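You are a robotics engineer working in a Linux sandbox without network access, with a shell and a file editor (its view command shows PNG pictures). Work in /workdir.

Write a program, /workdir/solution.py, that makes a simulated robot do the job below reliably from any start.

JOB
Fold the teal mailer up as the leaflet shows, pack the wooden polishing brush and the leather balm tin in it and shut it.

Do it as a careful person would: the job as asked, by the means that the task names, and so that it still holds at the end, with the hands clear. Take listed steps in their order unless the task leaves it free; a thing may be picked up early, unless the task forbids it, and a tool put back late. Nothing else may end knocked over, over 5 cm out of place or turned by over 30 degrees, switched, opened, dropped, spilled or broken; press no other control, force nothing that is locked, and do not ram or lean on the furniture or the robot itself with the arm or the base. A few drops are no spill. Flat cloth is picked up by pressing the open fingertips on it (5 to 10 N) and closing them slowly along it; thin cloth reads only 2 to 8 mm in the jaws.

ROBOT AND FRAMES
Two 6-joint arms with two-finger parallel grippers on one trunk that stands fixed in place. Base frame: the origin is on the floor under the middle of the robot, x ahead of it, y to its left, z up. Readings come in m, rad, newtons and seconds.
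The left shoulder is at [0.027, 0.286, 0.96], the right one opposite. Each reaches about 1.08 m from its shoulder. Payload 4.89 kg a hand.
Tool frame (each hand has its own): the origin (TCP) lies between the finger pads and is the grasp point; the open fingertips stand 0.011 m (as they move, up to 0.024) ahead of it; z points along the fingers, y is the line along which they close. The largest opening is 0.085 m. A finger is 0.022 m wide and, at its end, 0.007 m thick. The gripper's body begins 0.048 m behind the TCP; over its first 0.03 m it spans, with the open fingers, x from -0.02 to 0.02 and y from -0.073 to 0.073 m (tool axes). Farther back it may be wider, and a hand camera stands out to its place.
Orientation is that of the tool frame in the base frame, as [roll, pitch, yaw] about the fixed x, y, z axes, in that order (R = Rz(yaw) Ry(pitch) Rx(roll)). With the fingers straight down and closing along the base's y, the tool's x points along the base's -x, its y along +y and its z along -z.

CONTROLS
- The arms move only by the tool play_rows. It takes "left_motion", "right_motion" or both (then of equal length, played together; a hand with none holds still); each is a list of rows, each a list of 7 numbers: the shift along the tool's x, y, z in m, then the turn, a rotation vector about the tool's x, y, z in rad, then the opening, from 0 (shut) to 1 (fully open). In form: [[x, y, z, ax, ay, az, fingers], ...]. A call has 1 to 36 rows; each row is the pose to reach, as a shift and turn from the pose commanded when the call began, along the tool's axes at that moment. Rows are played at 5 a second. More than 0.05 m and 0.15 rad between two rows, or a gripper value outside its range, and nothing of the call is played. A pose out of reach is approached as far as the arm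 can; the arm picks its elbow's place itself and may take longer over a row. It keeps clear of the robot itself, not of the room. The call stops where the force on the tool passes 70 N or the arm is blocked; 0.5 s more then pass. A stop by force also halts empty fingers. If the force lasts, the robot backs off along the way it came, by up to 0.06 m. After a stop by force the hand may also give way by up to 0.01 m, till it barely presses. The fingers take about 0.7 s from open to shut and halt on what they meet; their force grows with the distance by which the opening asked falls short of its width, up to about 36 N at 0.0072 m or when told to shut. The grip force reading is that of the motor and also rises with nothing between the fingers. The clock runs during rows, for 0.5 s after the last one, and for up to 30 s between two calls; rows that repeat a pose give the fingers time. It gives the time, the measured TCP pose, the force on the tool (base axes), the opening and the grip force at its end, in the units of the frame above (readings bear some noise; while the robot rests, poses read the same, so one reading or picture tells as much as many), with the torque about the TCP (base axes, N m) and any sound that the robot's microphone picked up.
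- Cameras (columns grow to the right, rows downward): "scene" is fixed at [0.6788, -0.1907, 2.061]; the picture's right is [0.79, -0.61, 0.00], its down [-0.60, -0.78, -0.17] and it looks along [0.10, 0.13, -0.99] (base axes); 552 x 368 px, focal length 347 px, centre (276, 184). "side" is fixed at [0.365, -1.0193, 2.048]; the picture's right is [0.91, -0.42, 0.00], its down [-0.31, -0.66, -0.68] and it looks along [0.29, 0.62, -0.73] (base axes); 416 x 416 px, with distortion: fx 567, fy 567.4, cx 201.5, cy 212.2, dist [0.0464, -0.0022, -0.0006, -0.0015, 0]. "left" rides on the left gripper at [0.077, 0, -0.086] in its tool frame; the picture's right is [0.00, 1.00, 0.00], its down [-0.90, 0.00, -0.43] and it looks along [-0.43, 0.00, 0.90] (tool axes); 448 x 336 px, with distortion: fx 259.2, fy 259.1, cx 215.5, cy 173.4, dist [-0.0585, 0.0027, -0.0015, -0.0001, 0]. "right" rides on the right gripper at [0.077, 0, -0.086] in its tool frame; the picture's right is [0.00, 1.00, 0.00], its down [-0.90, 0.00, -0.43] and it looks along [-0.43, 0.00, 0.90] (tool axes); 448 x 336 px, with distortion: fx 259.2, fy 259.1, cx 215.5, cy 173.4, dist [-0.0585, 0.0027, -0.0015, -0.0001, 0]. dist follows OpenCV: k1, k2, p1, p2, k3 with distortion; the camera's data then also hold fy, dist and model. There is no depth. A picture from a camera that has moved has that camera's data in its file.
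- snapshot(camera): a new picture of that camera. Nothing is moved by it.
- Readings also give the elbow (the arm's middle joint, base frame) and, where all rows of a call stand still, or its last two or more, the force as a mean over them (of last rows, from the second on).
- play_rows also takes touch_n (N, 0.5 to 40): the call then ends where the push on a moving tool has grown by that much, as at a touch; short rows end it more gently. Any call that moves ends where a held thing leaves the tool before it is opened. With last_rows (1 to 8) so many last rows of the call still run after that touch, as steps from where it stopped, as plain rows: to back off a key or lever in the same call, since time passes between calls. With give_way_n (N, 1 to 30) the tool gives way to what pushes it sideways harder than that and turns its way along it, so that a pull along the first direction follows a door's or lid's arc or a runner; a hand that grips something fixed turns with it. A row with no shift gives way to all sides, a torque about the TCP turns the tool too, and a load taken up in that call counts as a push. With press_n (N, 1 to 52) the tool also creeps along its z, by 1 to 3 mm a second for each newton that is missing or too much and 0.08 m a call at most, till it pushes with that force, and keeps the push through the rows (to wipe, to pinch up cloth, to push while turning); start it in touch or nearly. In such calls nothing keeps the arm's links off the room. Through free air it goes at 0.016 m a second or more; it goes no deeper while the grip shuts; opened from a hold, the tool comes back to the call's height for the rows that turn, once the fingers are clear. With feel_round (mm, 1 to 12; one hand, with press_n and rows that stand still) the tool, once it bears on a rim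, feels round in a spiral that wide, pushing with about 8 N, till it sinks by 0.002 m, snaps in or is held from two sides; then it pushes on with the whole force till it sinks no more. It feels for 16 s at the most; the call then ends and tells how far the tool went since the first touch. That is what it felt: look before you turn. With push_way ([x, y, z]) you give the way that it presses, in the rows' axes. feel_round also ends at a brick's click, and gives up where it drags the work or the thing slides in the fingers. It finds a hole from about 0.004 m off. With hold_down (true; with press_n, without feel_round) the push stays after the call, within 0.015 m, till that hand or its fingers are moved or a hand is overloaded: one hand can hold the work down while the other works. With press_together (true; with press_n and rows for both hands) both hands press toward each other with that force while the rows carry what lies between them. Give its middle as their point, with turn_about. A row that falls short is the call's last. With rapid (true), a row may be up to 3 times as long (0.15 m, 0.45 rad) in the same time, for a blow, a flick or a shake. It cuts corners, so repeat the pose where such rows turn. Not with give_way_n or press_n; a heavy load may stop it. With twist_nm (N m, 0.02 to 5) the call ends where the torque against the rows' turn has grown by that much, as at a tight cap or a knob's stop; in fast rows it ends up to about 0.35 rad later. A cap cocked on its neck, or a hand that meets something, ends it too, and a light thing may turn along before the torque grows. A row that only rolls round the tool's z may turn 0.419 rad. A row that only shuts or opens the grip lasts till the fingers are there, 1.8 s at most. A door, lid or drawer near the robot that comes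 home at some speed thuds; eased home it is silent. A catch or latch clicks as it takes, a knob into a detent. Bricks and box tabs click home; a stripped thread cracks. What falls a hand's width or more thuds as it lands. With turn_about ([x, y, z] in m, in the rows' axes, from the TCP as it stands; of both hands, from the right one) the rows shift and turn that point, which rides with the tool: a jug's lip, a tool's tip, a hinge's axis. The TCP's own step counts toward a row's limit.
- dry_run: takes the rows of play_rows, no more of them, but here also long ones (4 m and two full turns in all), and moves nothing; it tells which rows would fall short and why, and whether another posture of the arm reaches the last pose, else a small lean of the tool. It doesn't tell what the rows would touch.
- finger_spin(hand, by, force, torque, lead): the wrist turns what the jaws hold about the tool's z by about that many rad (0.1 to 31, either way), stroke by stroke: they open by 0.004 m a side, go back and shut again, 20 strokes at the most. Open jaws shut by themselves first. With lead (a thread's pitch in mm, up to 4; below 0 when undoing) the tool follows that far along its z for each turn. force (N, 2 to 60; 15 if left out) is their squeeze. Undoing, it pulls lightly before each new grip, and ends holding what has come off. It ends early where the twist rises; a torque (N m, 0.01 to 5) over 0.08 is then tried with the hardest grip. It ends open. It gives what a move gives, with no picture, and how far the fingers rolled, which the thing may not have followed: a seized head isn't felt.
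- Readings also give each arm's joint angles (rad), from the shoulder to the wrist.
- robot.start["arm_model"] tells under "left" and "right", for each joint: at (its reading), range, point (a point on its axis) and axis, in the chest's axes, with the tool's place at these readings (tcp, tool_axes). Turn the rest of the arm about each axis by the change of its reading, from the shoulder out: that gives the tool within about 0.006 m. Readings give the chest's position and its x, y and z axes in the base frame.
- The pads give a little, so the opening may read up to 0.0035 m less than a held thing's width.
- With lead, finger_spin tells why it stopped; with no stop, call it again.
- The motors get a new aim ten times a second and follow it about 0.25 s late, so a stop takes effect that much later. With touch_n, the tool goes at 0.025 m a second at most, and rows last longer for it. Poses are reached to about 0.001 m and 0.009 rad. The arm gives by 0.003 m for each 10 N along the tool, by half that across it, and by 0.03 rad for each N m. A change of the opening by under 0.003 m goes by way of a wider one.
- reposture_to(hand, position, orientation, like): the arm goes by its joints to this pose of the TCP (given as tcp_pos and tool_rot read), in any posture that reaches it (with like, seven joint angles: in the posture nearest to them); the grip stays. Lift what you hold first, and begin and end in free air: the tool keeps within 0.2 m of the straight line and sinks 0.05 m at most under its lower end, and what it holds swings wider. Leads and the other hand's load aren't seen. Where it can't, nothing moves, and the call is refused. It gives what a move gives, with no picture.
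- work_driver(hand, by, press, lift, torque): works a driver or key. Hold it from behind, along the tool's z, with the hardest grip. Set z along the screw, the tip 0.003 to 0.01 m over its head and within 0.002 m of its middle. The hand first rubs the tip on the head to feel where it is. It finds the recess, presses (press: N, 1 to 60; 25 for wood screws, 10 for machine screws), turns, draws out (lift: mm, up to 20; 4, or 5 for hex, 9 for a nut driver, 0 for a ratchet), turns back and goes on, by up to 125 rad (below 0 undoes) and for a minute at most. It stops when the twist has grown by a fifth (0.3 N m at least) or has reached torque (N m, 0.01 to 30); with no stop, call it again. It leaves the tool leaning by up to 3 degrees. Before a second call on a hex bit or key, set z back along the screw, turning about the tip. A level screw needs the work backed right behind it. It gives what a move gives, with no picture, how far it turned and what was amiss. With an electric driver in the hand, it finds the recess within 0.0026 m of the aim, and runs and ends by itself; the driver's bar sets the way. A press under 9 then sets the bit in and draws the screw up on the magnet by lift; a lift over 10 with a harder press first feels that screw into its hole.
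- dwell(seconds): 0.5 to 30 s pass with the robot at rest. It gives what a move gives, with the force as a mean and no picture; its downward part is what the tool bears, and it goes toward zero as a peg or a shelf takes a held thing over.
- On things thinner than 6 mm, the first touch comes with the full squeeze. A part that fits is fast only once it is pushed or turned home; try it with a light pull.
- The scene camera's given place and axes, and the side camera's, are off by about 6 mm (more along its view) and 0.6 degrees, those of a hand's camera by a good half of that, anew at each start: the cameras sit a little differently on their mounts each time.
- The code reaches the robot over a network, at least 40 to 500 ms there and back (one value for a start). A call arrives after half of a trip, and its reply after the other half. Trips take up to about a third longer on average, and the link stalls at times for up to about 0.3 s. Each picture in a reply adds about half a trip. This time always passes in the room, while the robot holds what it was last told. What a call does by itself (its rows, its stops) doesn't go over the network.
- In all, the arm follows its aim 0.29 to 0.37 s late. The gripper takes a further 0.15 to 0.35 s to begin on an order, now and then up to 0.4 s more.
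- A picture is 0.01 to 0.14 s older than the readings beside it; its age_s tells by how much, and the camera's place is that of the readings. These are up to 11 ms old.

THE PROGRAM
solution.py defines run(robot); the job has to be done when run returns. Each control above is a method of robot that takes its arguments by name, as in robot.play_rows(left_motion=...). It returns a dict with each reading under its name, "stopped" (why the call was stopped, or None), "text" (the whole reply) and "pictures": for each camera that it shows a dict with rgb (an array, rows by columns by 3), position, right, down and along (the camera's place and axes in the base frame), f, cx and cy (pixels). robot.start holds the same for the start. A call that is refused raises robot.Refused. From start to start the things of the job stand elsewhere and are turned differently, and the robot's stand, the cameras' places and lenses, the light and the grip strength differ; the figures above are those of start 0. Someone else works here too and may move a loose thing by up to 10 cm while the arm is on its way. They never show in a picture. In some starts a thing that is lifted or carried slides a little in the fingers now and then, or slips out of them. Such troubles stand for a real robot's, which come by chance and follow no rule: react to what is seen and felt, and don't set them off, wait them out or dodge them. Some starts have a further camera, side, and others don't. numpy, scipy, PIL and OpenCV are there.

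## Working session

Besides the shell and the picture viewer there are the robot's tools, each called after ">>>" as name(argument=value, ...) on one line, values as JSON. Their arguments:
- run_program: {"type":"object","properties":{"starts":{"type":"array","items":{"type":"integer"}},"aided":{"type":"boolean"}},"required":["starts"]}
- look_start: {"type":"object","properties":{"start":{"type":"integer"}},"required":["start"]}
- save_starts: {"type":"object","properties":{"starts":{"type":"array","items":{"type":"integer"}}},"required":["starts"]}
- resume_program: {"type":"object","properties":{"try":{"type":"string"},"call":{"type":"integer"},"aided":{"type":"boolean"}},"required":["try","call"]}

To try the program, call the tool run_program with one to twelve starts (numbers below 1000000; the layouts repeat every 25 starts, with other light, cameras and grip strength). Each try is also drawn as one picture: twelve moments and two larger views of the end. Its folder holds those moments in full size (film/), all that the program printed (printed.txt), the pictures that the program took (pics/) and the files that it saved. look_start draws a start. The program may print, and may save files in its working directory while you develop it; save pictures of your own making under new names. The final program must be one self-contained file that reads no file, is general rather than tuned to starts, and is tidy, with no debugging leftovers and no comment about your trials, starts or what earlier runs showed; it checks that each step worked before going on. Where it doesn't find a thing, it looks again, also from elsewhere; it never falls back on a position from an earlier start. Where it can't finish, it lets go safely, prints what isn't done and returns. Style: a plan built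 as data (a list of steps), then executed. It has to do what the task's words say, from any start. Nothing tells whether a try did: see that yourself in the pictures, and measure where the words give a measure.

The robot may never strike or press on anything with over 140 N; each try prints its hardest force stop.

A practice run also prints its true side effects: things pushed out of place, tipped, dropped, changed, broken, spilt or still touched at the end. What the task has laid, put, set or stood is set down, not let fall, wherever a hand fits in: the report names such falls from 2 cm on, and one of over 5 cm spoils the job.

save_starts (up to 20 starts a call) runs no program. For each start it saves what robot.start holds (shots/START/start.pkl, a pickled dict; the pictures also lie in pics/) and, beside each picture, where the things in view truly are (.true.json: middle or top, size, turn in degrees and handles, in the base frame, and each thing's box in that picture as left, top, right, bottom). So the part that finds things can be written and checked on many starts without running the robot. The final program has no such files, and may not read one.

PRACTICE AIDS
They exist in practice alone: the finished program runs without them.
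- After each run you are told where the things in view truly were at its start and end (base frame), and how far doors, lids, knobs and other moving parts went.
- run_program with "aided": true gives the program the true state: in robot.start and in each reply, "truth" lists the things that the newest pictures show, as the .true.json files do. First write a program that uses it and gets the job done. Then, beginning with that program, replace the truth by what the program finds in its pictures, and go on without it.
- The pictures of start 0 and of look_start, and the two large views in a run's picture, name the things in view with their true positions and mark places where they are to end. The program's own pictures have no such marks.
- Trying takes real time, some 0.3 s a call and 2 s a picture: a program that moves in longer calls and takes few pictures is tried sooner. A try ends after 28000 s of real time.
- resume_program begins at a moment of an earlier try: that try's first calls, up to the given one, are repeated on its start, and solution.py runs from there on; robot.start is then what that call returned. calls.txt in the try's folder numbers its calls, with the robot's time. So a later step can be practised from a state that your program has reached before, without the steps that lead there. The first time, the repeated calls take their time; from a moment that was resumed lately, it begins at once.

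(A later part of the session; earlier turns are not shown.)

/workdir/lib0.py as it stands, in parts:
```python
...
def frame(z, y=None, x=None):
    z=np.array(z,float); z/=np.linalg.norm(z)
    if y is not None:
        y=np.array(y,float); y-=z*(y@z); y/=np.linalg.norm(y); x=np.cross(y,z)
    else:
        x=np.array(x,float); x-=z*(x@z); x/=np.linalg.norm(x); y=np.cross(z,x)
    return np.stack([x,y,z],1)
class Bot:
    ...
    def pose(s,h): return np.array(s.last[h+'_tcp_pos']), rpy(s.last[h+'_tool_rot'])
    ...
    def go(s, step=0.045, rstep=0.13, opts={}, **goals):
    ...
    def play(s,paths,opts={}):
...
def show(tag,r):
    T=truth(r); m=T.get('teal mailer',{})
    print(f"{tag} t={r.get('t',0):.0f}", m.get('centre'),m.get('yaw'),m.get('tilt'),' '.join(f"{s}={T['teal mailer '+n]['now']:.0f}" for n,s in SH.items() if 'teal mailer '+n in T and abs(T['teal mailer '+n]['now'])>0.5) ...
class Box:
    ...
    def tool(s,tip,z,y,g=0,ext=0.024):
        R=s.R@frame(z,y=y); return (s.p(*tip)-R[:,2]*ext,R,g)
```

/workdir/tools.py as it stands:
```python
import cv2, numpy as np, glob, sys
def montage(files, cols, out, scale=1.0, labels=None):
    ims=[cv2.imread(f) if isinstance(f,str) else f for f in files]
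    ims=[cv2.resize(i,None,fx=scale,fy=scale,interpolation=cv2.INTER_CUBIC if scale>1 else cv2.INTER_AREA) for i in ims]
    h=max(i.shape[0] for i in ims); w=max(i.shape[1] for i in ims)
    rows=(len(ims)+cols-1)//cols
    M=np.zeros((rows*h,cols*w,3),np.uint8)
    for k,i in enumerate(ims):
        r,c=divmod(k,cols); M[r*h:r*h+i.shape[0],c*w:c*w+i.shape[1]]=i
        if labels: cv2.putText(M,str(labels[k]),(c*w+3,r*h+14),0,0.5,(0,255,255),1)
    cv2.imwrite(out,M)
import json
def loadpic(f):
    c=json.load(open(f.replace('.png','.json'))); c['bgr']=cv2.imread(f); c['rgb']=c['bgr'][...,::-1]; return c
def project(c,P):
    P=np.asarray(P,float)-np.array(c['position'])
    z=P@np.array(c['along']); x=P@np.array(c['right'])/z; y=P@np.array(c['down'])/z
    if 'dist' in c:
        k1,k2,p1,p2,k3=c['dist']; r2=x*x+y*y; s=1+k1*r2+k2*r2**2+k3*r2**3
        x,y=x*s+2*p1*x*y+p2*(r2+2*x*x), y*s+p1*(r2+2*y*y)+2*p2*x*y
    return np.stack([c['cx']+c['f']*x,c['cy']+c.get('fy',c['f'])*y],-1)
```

>>> run_program(starts=[23], aided=true)

```text
start 23: the program ran to its end; ended at 51 s after 27 calls; force stops 0; side effects: care box is still touched; picture: runs/008_start23/film.png
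truly, at the start (base frame, m): teal mailer middle [0.689, -0.041, 0.821], turned -88.0 degrees; wooden polishing brush middle [0.834, -0.378, 0.834], turned -97.0 degrees; teal mailer inside top [0.693, -0.041, 0.823], turned -88.0 degrees; leather balm tin middle [0.765, 0.296, 0.832], turned -82.0 degrees; teal mailer left front ear middle [0.589, 0.083, 0.821], turned to 0.0 degrees (shut 90.0, open 0.0); teal mailer left inner wall middle [0.68, 0.163, 0.821], turned to 0.0 degrees (shut 90.0, open 0.0); teal mailer left wall top middle [0.682, 0.128, 0.821], turned to 0.0 degrees (shut 90.0, open 0.0); teal mailer left outer wall middle [0.683, 0.094, 0.821], turned to 0.0 degrees (shut 90.0, open 0.0); teal mailer right front ear middle [0.6, -0.174, 0.821], turned to 0.0 degrees (shut 90.0, open 0.0); teal mailer front wall middle [0.594, -0.045, 0.821], turned to 0.0 degrees (shut 90.0, open 0.0); teal mailer left back ear middle [0.778, 0.091, 0.821], turned to 0.0 degrees (shut 90.0, open 0.0); teal mailer right inner wall middle [0.697, -0.245, 0.821], turned to 0.0 degrees (shut 90.0, open 0.0); teal mailer right wall top middle [0.696, -0.211, 0.821], turned to 0.0 degrees (shut 90.0, open 0.0); teal mailer right outer wall middle [0.694, -0.176, 0.821], turned to 0.0 degrees (shut 90.0, open 0.0); teal mailer back wall middle [0.784, -0.037, 0.821], turned to -0.0 degrees (shut 90.0, open 0.0); teal mailer left lid wing middle [0.874, 0.082, 0.821], turned to 0.0 degrees (shut 90.0, open 0.0)
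truly, at the end (base frame, m): teal mailer middle [0.693, -0.046, 0.821], turned -88.0 degrees; wooden polishing brush middle [0.834, -0.378, 0.834], turned -97.0 degrees; teal mailer inside top [0.697, -0.046, 0.823], turned -88.0 degrees; leather balm tin middle [0.765, 0.296, 0.832], turned -82.0 degrees; teal mailer back wall middle [0.788, -0.042, 0.822], turned to 0.1 degrees (shut 90.0, open 0.0); teal mailer left inner wall middle [0.686, 0.15, 0.842], turned to 40.7 degrees (shut 90.0, open 0.0); teal mailer right back ear middle [0.791, -0.171, 0.822], turned to 0.3 degrees (shut 90.0, open 0.0); teal mailer right outer wall middle [0.697, -0.181, 0.822], turned to 0.4 degrees (shut 90.0, open 0.0); teal mailer left wall top middle [0.687, 0.124, 0.822], turned to 1.3 degrees (shut 90.0, open 0.0); teal mailer front wall middle [0.62, -0.048, 0.851], turned to 73.2 degrees (shut 90.0, open 0.0); teal mailer right wall top middle [0.698, -0.216, 0.822], turned to -0.1 degrees (shut 90.0, open 0.0); teal mailer left outer wall middle [0.688, 0.089, 0.822], turned to 0.0 degrees (shut 90.0, open 0.0); teal mailer right front ear middle [0.624, -0.177, 0.85], turned to -1.0 degrees (shut 90.0, open 0.0); teal mailer lid middle [0.882, -0.039, 0.822], turned to -0.1 degrees (shut 90.0, open 0.0); teal mailer left front ear middle [0.615, 0.08, 0.85], turned to -1.0 degrees (shut 90.0, open 0.0); teal mailer right lid wing middle [0.887, -0.155, 0.822], turned to 0.1 degrees (shut 90.0, open 0.0)
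truly, parts that move: teal mailer left front ear turns from 90 (shut) to 0 (open) degrees: 0 at the start, -11.2 to 0 on the way, -1 at the end; teal mailer left inner wall turns from 90 (shut) to 0 (open) degrees: 0 at the start, 0 to 85.5 on the way, 40.7 at the end; teal mailer left wall top turns from 90 (shut) to 0 (open) degrees: 0 at the start, 0 to 10.9 on the way, 1.3 at the end; teal mailer left outer wall turns from 90 (shut) to 0 (open) degrees: 0 at the start, -0.1 to 0.9 on the way, 0 at the end; teal mailer right front ear turns from 90 (shut) to 0 (open) degrees: 0 at the start, -11.2 to 0 on the way, -1 at the end; teal mailer front wall turns from 90 (shut) to 0 (open) degrees: 0 at the start, 0 to 140.5 on the way, 73.2 at the end; teal mailer left back ear turns from 90 (shut) to 0 (open) degrees: 0 at the start, 0 to 0 on the way, 0 at the end; teal mailer right inner wall turns from 90 (shut) to 0 (open) degrees: 0 at the start, 0 to 0 on the way, -0 at the end
[ 45.2533626  -45.10679742  13.        ]
to 8 t=7 [0.69, -0.041, 0.821] -88.0 0 F=6 FL [-3.93, 0.88, -0.82] FR [-7.71, -3.43, 35.73]
   tq [-0.02, 0.04, 0.0]
to 20 t=9 [0.69, -0.041, 0.822] -88.0 0 F=17 FL [-5.83, 2.4, -2.76] FR [-6.34, -2.9, 35.21]
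   tq [-0.05, 0.02, 0.05]
to 50 t=11 [0.691, -0.04, 0.822] -88.0 0 F=45 FL [-4.7, 0.96, -2.23] FR [-5.44, -2.47, 35.19]
   tq [0.02, 0.1, 0.03]
to 10 t=14 [0.691, -0.04, 0.821] -88.0 0 F=20 FL [-0.2, -0.12, -0.1] FR [-5.19, -2.23, 35.17]
   tq [0.0, -0.01, 0.02]
to 90 t=16 [0.691, -0.04, 0.821] -88.0 0 F=87 FL [-4.17, -0.12, -1.15] FR [-4.52, -1.95, 34.99]
   tq [0.04, 0.06, 0.01]
to 70 t=18 [0.691, -0.04, 0.821] -88.0 0 F=67 FL [-1.88, 0.91, -0.93] FR [-4.42, -1.62, 34.97]
   tq [0.02, 0.0, 0.04]
to 30 t=20 [0.691, -0.04, 0.821] -88.0 0 F=43 FL [-0.15, 0.04, 0.09] FR [-4.26, -1.56, 35.17]
   tq [-0.01, -0.01, 0.0]
to 120 t=23 [0.691, -0.04, 0.821] -88.0 0 F=115 FL [-3.29, -1.29, 2.61] FR [-3.88, -1.34, 34.74]
   tq [0.0, -0.04, -0.05]
to 95 t=25 [0.691, -0.04, 0.821] -88.0 0 F=91 FL [-2.06, 0.9, 0.51] FR [-3.71, -1.61, 34.8]
   tq [0.0, 0.03, 0.01]
to 50 t=27 [0.691, -0.04, 0.821] -88.0 0 F=59 FL [-0.06, -0.11, -0.09] FR [-3.71, -1.53, 34.77]
   tq [0.0, 0.05, -0.02]
to 150 t=30 [0.691, -0.04, 0.821] -88.0 0 F=140 lfe=-11 rfe=-11 FL [-13.01, 0.13, 12.77] FR [-1.75, -1.17, 33.89]
   tq [0.0, 0.2, 0.02]
to 60 t=33 [0.691, -0.04, 0.821] -88.0 0 F=73 lfe=-1 rfe=-1 FL [-0.16, 0.12, -0.21] FR [-3.27, -1.29, 35.05]
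   tq [-0.03, -0.01, 0.01]
later t=37 [0.691, -0.04, 0.821] -88.0 0 F=73 lfe=-1 rfe=-1 FL [0.08, -0.1, 0.06] FR [-3.09, -1.19, 34.88]
push t=43 [0.691, -0.04, 0.821] -88.0 0 F=73 lfe=-1 rfe=-1 FL [-0.1, 2.8, 0.6] FR [-2.6, -0.5, 34.3]
push t=45 [0.691, -0.04, 0.821] -88.0 0 F=73 lfe=-1 rfe=-1 lo=1 FL [-1.1, 5.1, -0.5] FR [-2.4, -1.8, 34.4]
push t=46 [0.691, -0.04, 0.821] -88.0 0 F=73 lfe=-1 rfe=-1 lo=1 lt=3 li=3 FL [0.8, 8.3, 1.6] FR [-1.7, -1.6, 33.7]
push t=48 [0.692, -0.042, 0.821] -88.0 0 F=73 lfe=-1 rfe=-1 lt=11 li=14 FL [-6.1, 19.7, 8.9] FR [-1.8, -5.4, 34.5]
push t=50 [0.693, -0.046, 0.821] -88.0 0 F=73 lfe=-1 rfe=-1 lt=1 li=86 FL [-3.0, 3.1, 12.2] FR [0.6, -4.9, 34.5]
rel t=51 [0.693, -0.046, 0.821] -88.0 0 F=73 lfe=-1 rfe=-1 lt=1 li=41 FL [0.2, 0.7, 0.2] FR [-0.2, -5.7, 34.6]
```

```bash
cd /workdir; head -14 runs/008*/printed.txt
```

```text
[ 45.2533626  -45.10679742  13.        ]
to 8 t=7 [0.69, -0.041, 0.821] -88.0 0 F=6 FL [-3.93, 0.88, -0.82] FR [-7.71, -3.43, 35.73]
   tq [-0.02, 0.04, 0.0]
to 20 t=9 [0.69, -0.041, 0.822] -88.0 0 F=17 FL [-5.83, 2.4, -2.76] FR [-6.34, -2.9, 35.21]
   tq [-0.05, 0.02, 0.05]
to 50 t=11 [0.691, -0.04, 0.822] -88.0 0 F=45 FL [-4.7, 0.96, -2.23] FR [-5.44, -2.47, 35.19]
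   tq [0.02, 0.1, 0.03]
to 10 t=14 [0.691, -0.04, 0.821] -88.0 0 F=20 FL [-0.2, -0.12, -0.1] FR [-5.19, -2.23, 35.17]
   tq [0.0, -0.01, 0.02]
to 90 t=16 [0.691, -0.04, 0.821] -88.0 0 F=87 FL [-4.17, -0.12, -1.15] FR [-4.52, -1.95, 34.99]
   tq [0.04, 0.06, 0.01]
to 70 t=18 [0.691, -0.04, 0.821] -88.0 0 F=67 FL [-1.88, 0.91, -0.93] FR [-4.42, -1.62, 34.97]
   tq [0.02, 0.0, 0.04]
to 30 t=20 [0.691, -0.04, 0.821] -88.0 0 F=43 FL [-0.15, 0.04, 0.09] FR [-4.26, -1.56, 35.17]
```

```bash
cd /workdir; cat > exp1.py <<'E'
def run(robot):
    b=Bot(robot); X=Box(robot.start)
    D=np.radians
    dn=[0,0,-1]
    # photos of the right gripper, by the left camera looking along -y
    t=np.arctan2(0.43,0.903)
    RL=frame([0,-np.cos(t),-np.sin(t)],y=[1,0,0])
    if RL[2,0]>0: RL=frame([0,-np.cos(t),-np.sin(t)],y=[-1,0,0])
    pl=np.array([0.6,0.10,1.045])
    r=b.go(right=([0.6,-0.08,0.93],frame(dn,y=[1,0,0]),0),left=(pl,RL,1)); print(r['text'])
    robot.snapshot(camera='left'); print('P',b.pose('right'))
    r=b.go(right=([0.6,-0.08,0.93],frame(dn,y=[1,0,0]),0.55)); robot.snapshot(camera='left'); print('P',b.pose('right'),r['right_width'])
    r=b.go(right=([0.6,-0.08,0.93],frame(dn,y=[0,1,0]),0)); robot.snapshot(camera='left'); print('P',b.pose('right'))
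    r=b.go(right=X.tool((20,-45,50),dn,[0,1,0],1,0.011),left=X.tool((90,180,50),dn,[0,1,0]))
    r=b.go(right=X.tool((20,-45,4),dn,[0,1,0],1,0.011),left=X.tool((90,172,12),dn,[0,1,0]))
    r=b.play({'right':[(*b.cmd['right'],1)]*4},dict(press_n=35,hold_down=True))
    robot.snapshot(camera='scene')
    def C(u,h,L,a):
        f=np.clip((a-25)/50,0,1); rad=L-2.5-13*f; a=D(a)
        v=h+rad*np.cos(a); z=1.5+rad*np.sin(a)-0.7
        if a>np.pi/2: z+=2.2*-np.cos(a)+0.7
        return X.tool((u,v+6.7,z),dn,[0,1,0])
    def sweep(u,h,L,A,**o):
        r=b.play({'left':[C(u,h,L,a) for a in A]+[C(u,h,L,A[-1])]*2},o); show(f'to {A[-1]}',r)
    b.go(left=X.tool((90,172,0.8),dn,[0,1,0]),step=0.006)
    sweep(90,100,59.5,[0,0,4,8,14,20,30])
    sweep(90,100,59.5,[40,50,60,75,90,105,120,135])
    sweep(90,100,59.5,[145,155])
    sweep(90,100,59.5,[165,172])
    r=b.go(left=X.tool((90,130,90),dn,[0,1,0])); show('rel',r)
    b.go(left=X.tool((0,246,20),dn,[0,1,0]))
    b.go(left=X.tool((0,246,0.8),dn,[0,1,0]),step=0.01)
    sweep(0,103.4,130,[0,0,2,4,7,10,15])
    sweep(0,103.4,130,[20,27,35,45])
    sweep(0,103.4,130,[55,65,75,85])
    show('dw',robot.dwell(seconds=8))
    r=b.go(left=X.tool((0,260,110),dn,[0,1,0])); show('rel',r)
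    robot.snapshot(camera='side')
    p,R=b.cmd['right']
    r=b.play({'right':[(p+[0,-0.004*i,0],R,1) for i in range(1,6)]},dict(press_n=35)); show('drag',r)
E
cat lib0.py exp1.py > solution.py
```

```text
(no output)
```

>>> run_program(starts=[23], aided=true)

```text
start 23: the program ran to its end; ended at 50 s after 25 calls; force stops 0; side effects: care box is still touched; picture: runs/009_start23/film.png
truly, at the start (base frame, m): teal mailer middle [0.689, -0.041, 0.821], turned -88.0 degrees; wooden polishing brush middle [0.834, -0.378, 0.834], turned -97.0 degrees; teal mailer inside top [0.693, -0.041, 0.823], turned -88.0 degrees; leather balm tin middle [0.765, 0.296, 0.832], turned -82.0 degrees; teal mailer left front ear middle [0.589, 0.083, 0.821], turned to 0.0 degrees (shut 90.0, open 0.0); teal mailer left inner wall middle [0.68, 0.163, 0.821], turned to 0.0 degrees (shut 90.0, open 0.0); teal mailer left wall top middle [0.682, 0.128, 0.821], turned to 0.0 degrees (shut 90.0, open 0.0); teal mailer left outer wall middle [0.683, 0.094, 0.821], turned to 0.0 degrees (shut 90.0, open 0.0); teal mailer right front ear middle [0.6, -0.174, 0.821], turned to 0.0 degrees (shut 90.0, open 0.0); teal mailer front wall middle [0.594, -0.045, 0.821], turned to 0.0 degrees (shut 90.0, open 0.0); teal mailer left back ear middle [0.778, 0.091, 0.821], turned to 0.0 degrees (shut 90.0, open 0.0); teal mailer right inner wall middle [0.697, -0.245, 0.821], turned to 0.0 degrees (shut 90.0, open 0.0); teal mailer right wall top middle [0.696, -0.211, 0.821], turned to 0.0 degrees (shut 90.0, open 0.0); teal mailer right outer wall middle [0.694, -0.176, 0.821], turned to 0.0 degrees (shut 90.0, open 0.0); teal mailer back wall middle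 [0.784, -0.037, 0.821], turned to -0.0 degrees (shut 90.0, open 0.0); teal mailer left lid wing middle [0.874, 0.082, 0.821], turned to 0.0 degrees (shut 90.0, open 0.0)
truly, at the end (base frame, m): teal mailer middle [0.69, -0.046, 0.821], turned -87.0 degrees; wooden polishing brush middle [0.834, -0.378, 0.834], turned -97.0 degrees; teal mailer inside top [0.694, -0.045, 0.823], turned -87.0 degrees; leather balm tin middle [0.765, 0.296, 0.832], turned -82.0 degrees; teal mailer right outer wall middle [0.696, -0.18, 0.822], turned to 0.5 degrees (shut 90.0, open 0.0); teal mailer back wall middle [0.786, -0.041, 0.821], turned to 0.0 degrees (shut 90.0, open 0.0); teal mailer right back ear middle [0.79, -0.17, 0.822], turned to 0.4 degrees (shut 90.0, open 0.0); teal mailer right wall top middle [0.698, -0.215, 0.822], turned to -0.1 degrees (shut 90.0, open 0.0); teal mailer front wall middle [0.595, -0.05, 0.822], turned to 0.1 degrees (shut 90.0, open 0.0); teal mailer right front ear middle [0.602, -0.178, 0.822], turned to 0.2 degrees (shut 90.0, open 0.0); teal mailer left inner wall middle [0.681, 0.158, 0.822], turned to -0.3 degrees (shut 90.0, open 0.0); teal mailer right inner wall middle [0.699, -0.249, 0.822], turned to -0.0 degrees (shut 90.0, open 0.0); teal mailer left wall top middle [0.683, 0.124, 0.822], turned to -0.3 degrees (shut 90.0, open 0.0); teal mailer left back ear middle [0.78, 0.059, 0.85], turned to 89.7 degrees (shut 90.0, open 0.0); teal mailer lid middle [0.879, -0.037, 0.822], turned to -0.0 degrees (shut 90.0, open 0.0); teal mailer right lid wing middle [0.886, -0.152, 0.822], turned to 0.3 degrees (shut 90.0, open 0.0)
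truly, parts that move: teal mailer left front ear turns from 90 (shut) to 0 (open) degrees: 0 at the start, 0 to 0 on the way, 0 at the end; teal mailer left inner wall turns from 90 (shut) to 0 (open) degrees: 0 at the start, -0.3 to 5.8 on the way, -0.3 at the end; teal mailer left wall top turns from 90 (shut) to 0 (open) degrees: 0 at the start, -0.3 to 6.3 on the way, -0.3 at the end; teal mailer left outer wall turns from 90 (shut) to 0 (open) degrees: 0 at the start, 0 to 8.8 on the way, 0.3 at the end; teal mailer right front ear turns from 90 (shut) to 0 (open) degrees: 0 at the start, 0 to 0.2 on the way, 0.2 at the end; teal mailer front wall turns from 90 (shut) to 0 (open) degrees: 0 at the start, 0 to 0.1 on the way, 0.1 at the end; teal mailer left back ear turns from 90 (shut) to 0 (open) degrees: 0 at the start, 0 to 171.2 on the way, 89.7 at the end; teal mailer right inner wall turns from 90 (shut) to 0 (open) degrees: 0 at the start, 0 to 0 on the way, -0 at the end
 3.8
left_tcp_pos: [0.6003, 0.1004, 1.0454]
left_tool_rot: [-3.138, 1.131, 1.578]
left_contact_force: [-0.3, -0.8, -0.7]
left_wrist_torque: [-0.03, 0.03, 0.0]
left_width: 0.085
left_grasp_force: 0.2
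left_joint angles: [-0.063, 0.244, 0.0, 1.895, 2.014, 0.443, -1.709]
left_elbow: [0.1646, 0.4222, 1.3709]
right_tcp_pos: [0.6006, -0.0798, 0.931]
right_tool_rot: [-3.14, -0.002, 1.572]
right_contact_force: [0.4, -0.5, 0.1]
right_wrist_torque: [0.0, 0.0, -0.03]
right_width: 0.0002
right_grasp_force: 29.3
right_joint angles: [0.349, 0.421, 0.0, 1.611, 2.032, 1.569, 1.918]
right_elbow: [0.2198, -0.3542, 1.3491]
left joints allow a turn about the tool's z of: [1.222, -4.712]
right joints allow a turn about the tool's z of: [1.047, -4.887]
chest position: [0.0003, 0.0001, 0.9602]
chest axes: [[1.0, 0.0, -0.0001], [0.0, 1.0, 0.0], [0.0001, 0.0, 1.0]]
P (array([ 0.6006, -0.0798,  0.931 ]), array([[-0.00120367,  0.999998  , -0.00159506],
       [ 0.99999728,  0.00120686,  0.00199808],
       [ 0.002     , -0.00159265, -0.99999673]]))
P (array([ 0.6005, -0.08  ,  0.9309]), array([[-0.00120367,  0.999998  , -0.00159626],
       [ 0.99999478,  0.00120845,  0.00299807],
       [ 0.003     , -0.00159265, -0.99999423]])) 0.0465
P (array([ 0.6006, -0.0801,  0.93  ]), array([[-9.99990732e-01,  1.59028203e-03, -4.00092745e-03],
       [ 1.59264018e-03,  9.99998560e-01, -5.86282210e-04],
       [ 3.99998933e-03, -5.92648814e-04, -9.99991824e-01]]))
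to 30 t=21 [0.689, -0.041, 0.821] -88.0 0 lbe=30 FL [-0.7, 7.27, 3.11] FR [-9.86, -3.92, 35.88]
to 135 t=24 [0.689, -0.041, 0.821] -88.0 0 lbe=134 FL [0.52, 0.06, 0.94] FR [-9.55, -3.9, 36.07]
to 155 t=25 [0.689, -0.041, 0.821] -88.0 0 lbe=153 FL [0.12, 0.19, 0.63] FR [-9.01, -4.01, 36.09]
to 172 t=27 [0.689, -0.041, 0.821] -88.0 0 lbe=171 FL [0.38, 0.34, 0.47] FR [-8.94, -3.6, 35.97]
rel t=29 [0.689, -0.041, 0.821] -88.0 0 lbe=90 FL [-1.1, -0.3, 0.9] FR [-8.6, -3.3, 35.3]
to 15 t=34 [0.69, -0.041, 0.821] -88.0 0 lbe=90 lo=9 lt=6 li=6 FL [-0.11, 1.95, 0.11] FR [-8.03, -1.81, 35.85]
to 45 t=36 [0.69, -0.041, 0.821] -88.0 0 lbe=90 FL [-0.36, -0.11, 0.06] FR [-7.34, -2.05, 35.56]
to 85 t=38 [0.69, -0.041, 0.821] -88.0 0 lbe=90 FL [0.07, -0.45, -0.25] FR [-7.2, -1.81, 35.62]
dw t=47 [0.69, -0.041, 0.821] -88.0 0 lbe=90 FL [0.04, 0.06, -0.01] FR [-6.9, -1.99, 35.41]
rel t=48 [0.69, -0.041, 0.821] -88.0 0 lbe=90 FL [0.0, -0.3, 0.2] FR [-6.1, -2.3, 35.1]
drag t=50 [0.69, -0.046, 0.821] -87.0 0 lbe=90 FL [0.6, 0.1, 0.5] FR [-4.4, 13.0, 33.2]
```

```bash
cd /workdir; head -40 runs/009*/printed.txt | cut -c1-200; python3 -c "
from tools import *
f=sorted(glob.glob('runs/009*/pics/*.png'))[4:]; print(f)
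montage([f[0],f[1],f[2],f[-1]],2,'v/m.png',1.5)"
```

```text
t: 3.8
left_tcp_pos: [0.6003, 0.1004, 1.0454]
left_tool_rot: [-3.138, 1.131, 1.578]
left_contact_force: [-0.3, -0.8, -0.7]
left_wrist_torque: [-0.03, 0.03, 0.0]
left_width: 0.085
left_grasp_force: 0.2
left_joint angles: [-0.063, 0.244, 0.0, 1.895, 2.014, 0.443, -1.709]
left_elbow: [0.1646, 0.4222, 1.3709]
right_tcp_pos: [0.6006, -0.0798, 0.931]
right_tool_rot: [-3.14, -0.002, 1.572]
right_contact_force: [0.4, -0.5, 0.1]
right_wrist_torque: [0.0, 0.0, -0.03]
right_width: 0.0002
right_grasp_force: 29.3
right_joint angles: [0.349, 0.421, 0.0, 1.611, 2.032, 1.569, 1.918]
right_elbow: [0.2198, -0.3542, 1.3491]
left joints allow a turn about the tool's z of: [1.222, -4.712]
right joints allow a turn about the tool's z of: [1.047, -4.887]
chest position: [0.0003, 0.0001, 0.9602]
chest axes: [[1.0, 0.0, -0.0001], [0.0, 1.0, 0.0], [0.0001, 0.0, 1.0]]
P (array([ 0.6006, -0.0798,  0.931 ]), array([[-0.00120367,  0.999998  , -0.00159506],
       [ 0.99999728,  0.00120686,  0.00199808],
       [ 0.002     , -0.00159265, -0.99999673]]))
P (array([ 0.6005, -0.08  ,  0.9309]), array([[-0.00120367,  0.999998  , -0.00159626],
       [ 0.99999478,  0.00120845,  0.00299807],
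       [ 0.003     , -0.00159265, -0.99999423]])) 0.0465
P (array([ 0.6006, -0.0801,  0.93  ]), array([[-9.99990732e-01,  1.59028203e-03, -4.00092745e-03],
       [ 1.59264018e-03,  9.99998560e-01, -5.86282210e-04],
       [ 3.99998933e-03, -5.92648814e-04, -9.99991824e-01]]))
to 30 t=21 [0.689, -0.041, 0.821] -88.0 0 lbe=30 FL [-0.7, 7.27, 3.11] FR [-9.86, -3.92, 35.88]
to 135 t=24 [0.689, -0.041, 0.821] -88.0 0 lbe=134 FL [0.52, 0.06, 0.94] FR [-9.55, -3.9, 36.07]
to 155 t=25 [0.689, -0.041, 0.821] -88.0 0 lbe=153 FL [0.12, 0.19, 0.63] FR [-9.01, -4.01, 36.09]
to 172 t=27 [0.689, -0.041, 0.821] -88.0 0 lbe=171 FL [0.38, 0.34, 0.47] FR [-8.94, -3.6, 35.97]
rel t=29 [0.689, -0.041, 0.821] -88.0 0 lbe=90 FL [-1.1, -0.3, 0.9] FR [-8.6, -3.3, 35.3]
to 15 t=34 [0.69, -0.041, 0.821] -88.0 0 lbe=90 lo=9 lt=6 li=6 FL [-0.11, 1.95, 0.11] FR [-8.03, -1.81, 35.85]
to 45 t=36 [0.69, -0.041, 0.821] -88.0 0 lbe=90 FL [-0.36, -0.11, 0.06] FR [-7.34, -2.05, 35.56]
to 85 t=38 [0.69, -0.041, 0.821] -88.0 0 lbe=90 FL [0.07, -0.45, -0.25] FR [-7.2, -1.81, 35.62]
dw t=47 [0.69, -0.041, 0.821] -88.0 0 lbe=90 FL [0.04, 0.06, -0.01] FR [-6.9, -1.99, 35.41]
rel t=48 [0.69, -0.041, 0.821] -88.0 0 lbe=90 FL [0.0, -0.3, 0.2] FR [-6.1, -2.3, 35.1]
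['runs/009_start23/pics/002_left.png', 'runs/009_start23/pics/005_left.png', 'runs/009_start23/pics/007_left.png', 'runs/009_start23/pics/012_scene.png', 'runs/009_start23/pics/030_side.png']
```

View /workdir/v/m.png

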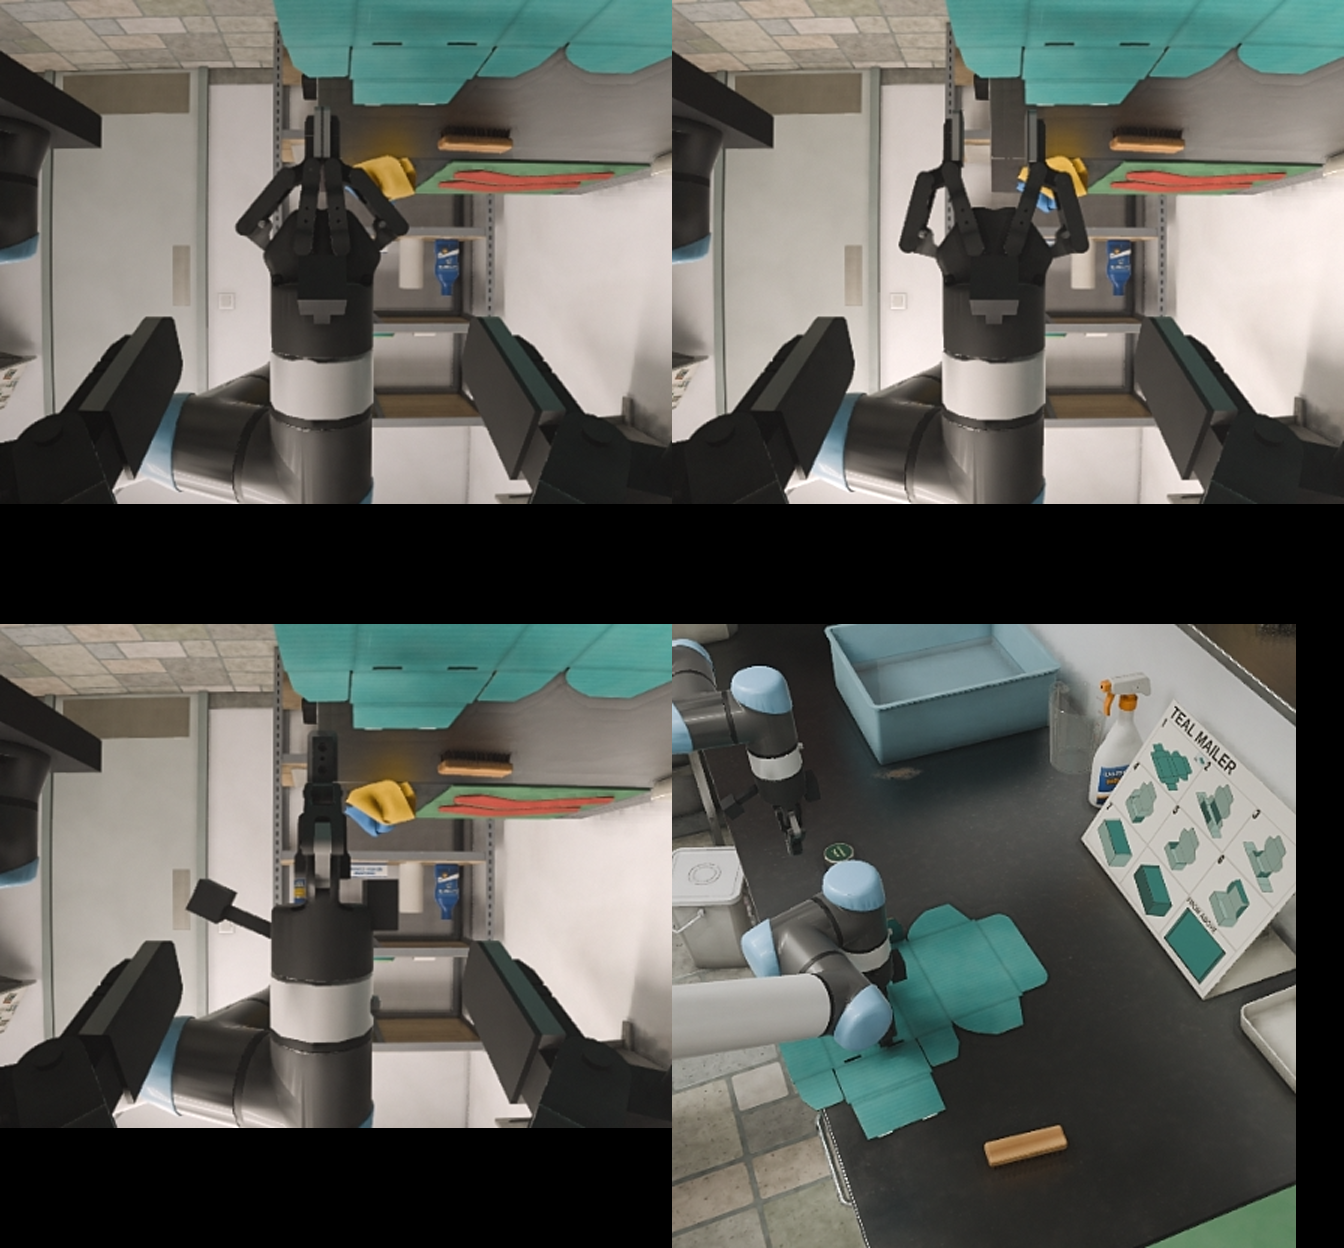

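```bash
cd /workdir; python3 - <<'E'
from tools import *
out=[]
for f,p in (('002',[0.6006,-0.0798,0.931]),('005',[0.6005,-0.08,0.9309]),('007',[0.6006,-0.0801,0.93])):
    c=loadpic(f'runs/009_start23/pics/{f}_left.png'); s=2.6
    Z,Xx=np.meshgrid(np.arange(-200,35,1/s),np.arange(-110,75,1/s),indexing='ij')
    P=np.stack([Xx/1000,0*Z+0.005,-Z/1000],-1)+p
    q=project(c,P).astype(np.float32)
    im=cv2.remap(c['bgr'],q[...,0]-.5,q[...,1]-.5,cv2.INTER_CUBIC); im=(255*(im/255.)**0.55).astype(np.uint8)
    for z in range(-200,35,10):
        if z%20==0: cv2.putText(im,str(z),(0,int((z+200)*s)+4),0,0.4,(0,255,255),1)
        for x in range(-110,75,10): cv2.circle(im,(int((x+110)*s),int((z+200)*s)),1,(0,0,255) if x else (0,255,0),-1)
    for x in range(-100,75,20): cv2.putText(im,str(x),(int((x+110)*s)-10,12),0,0.4,(0,255,255),1)
    out.append(im)
montage(out,3,'v/m.png')
E
```

```text
(no output)
```

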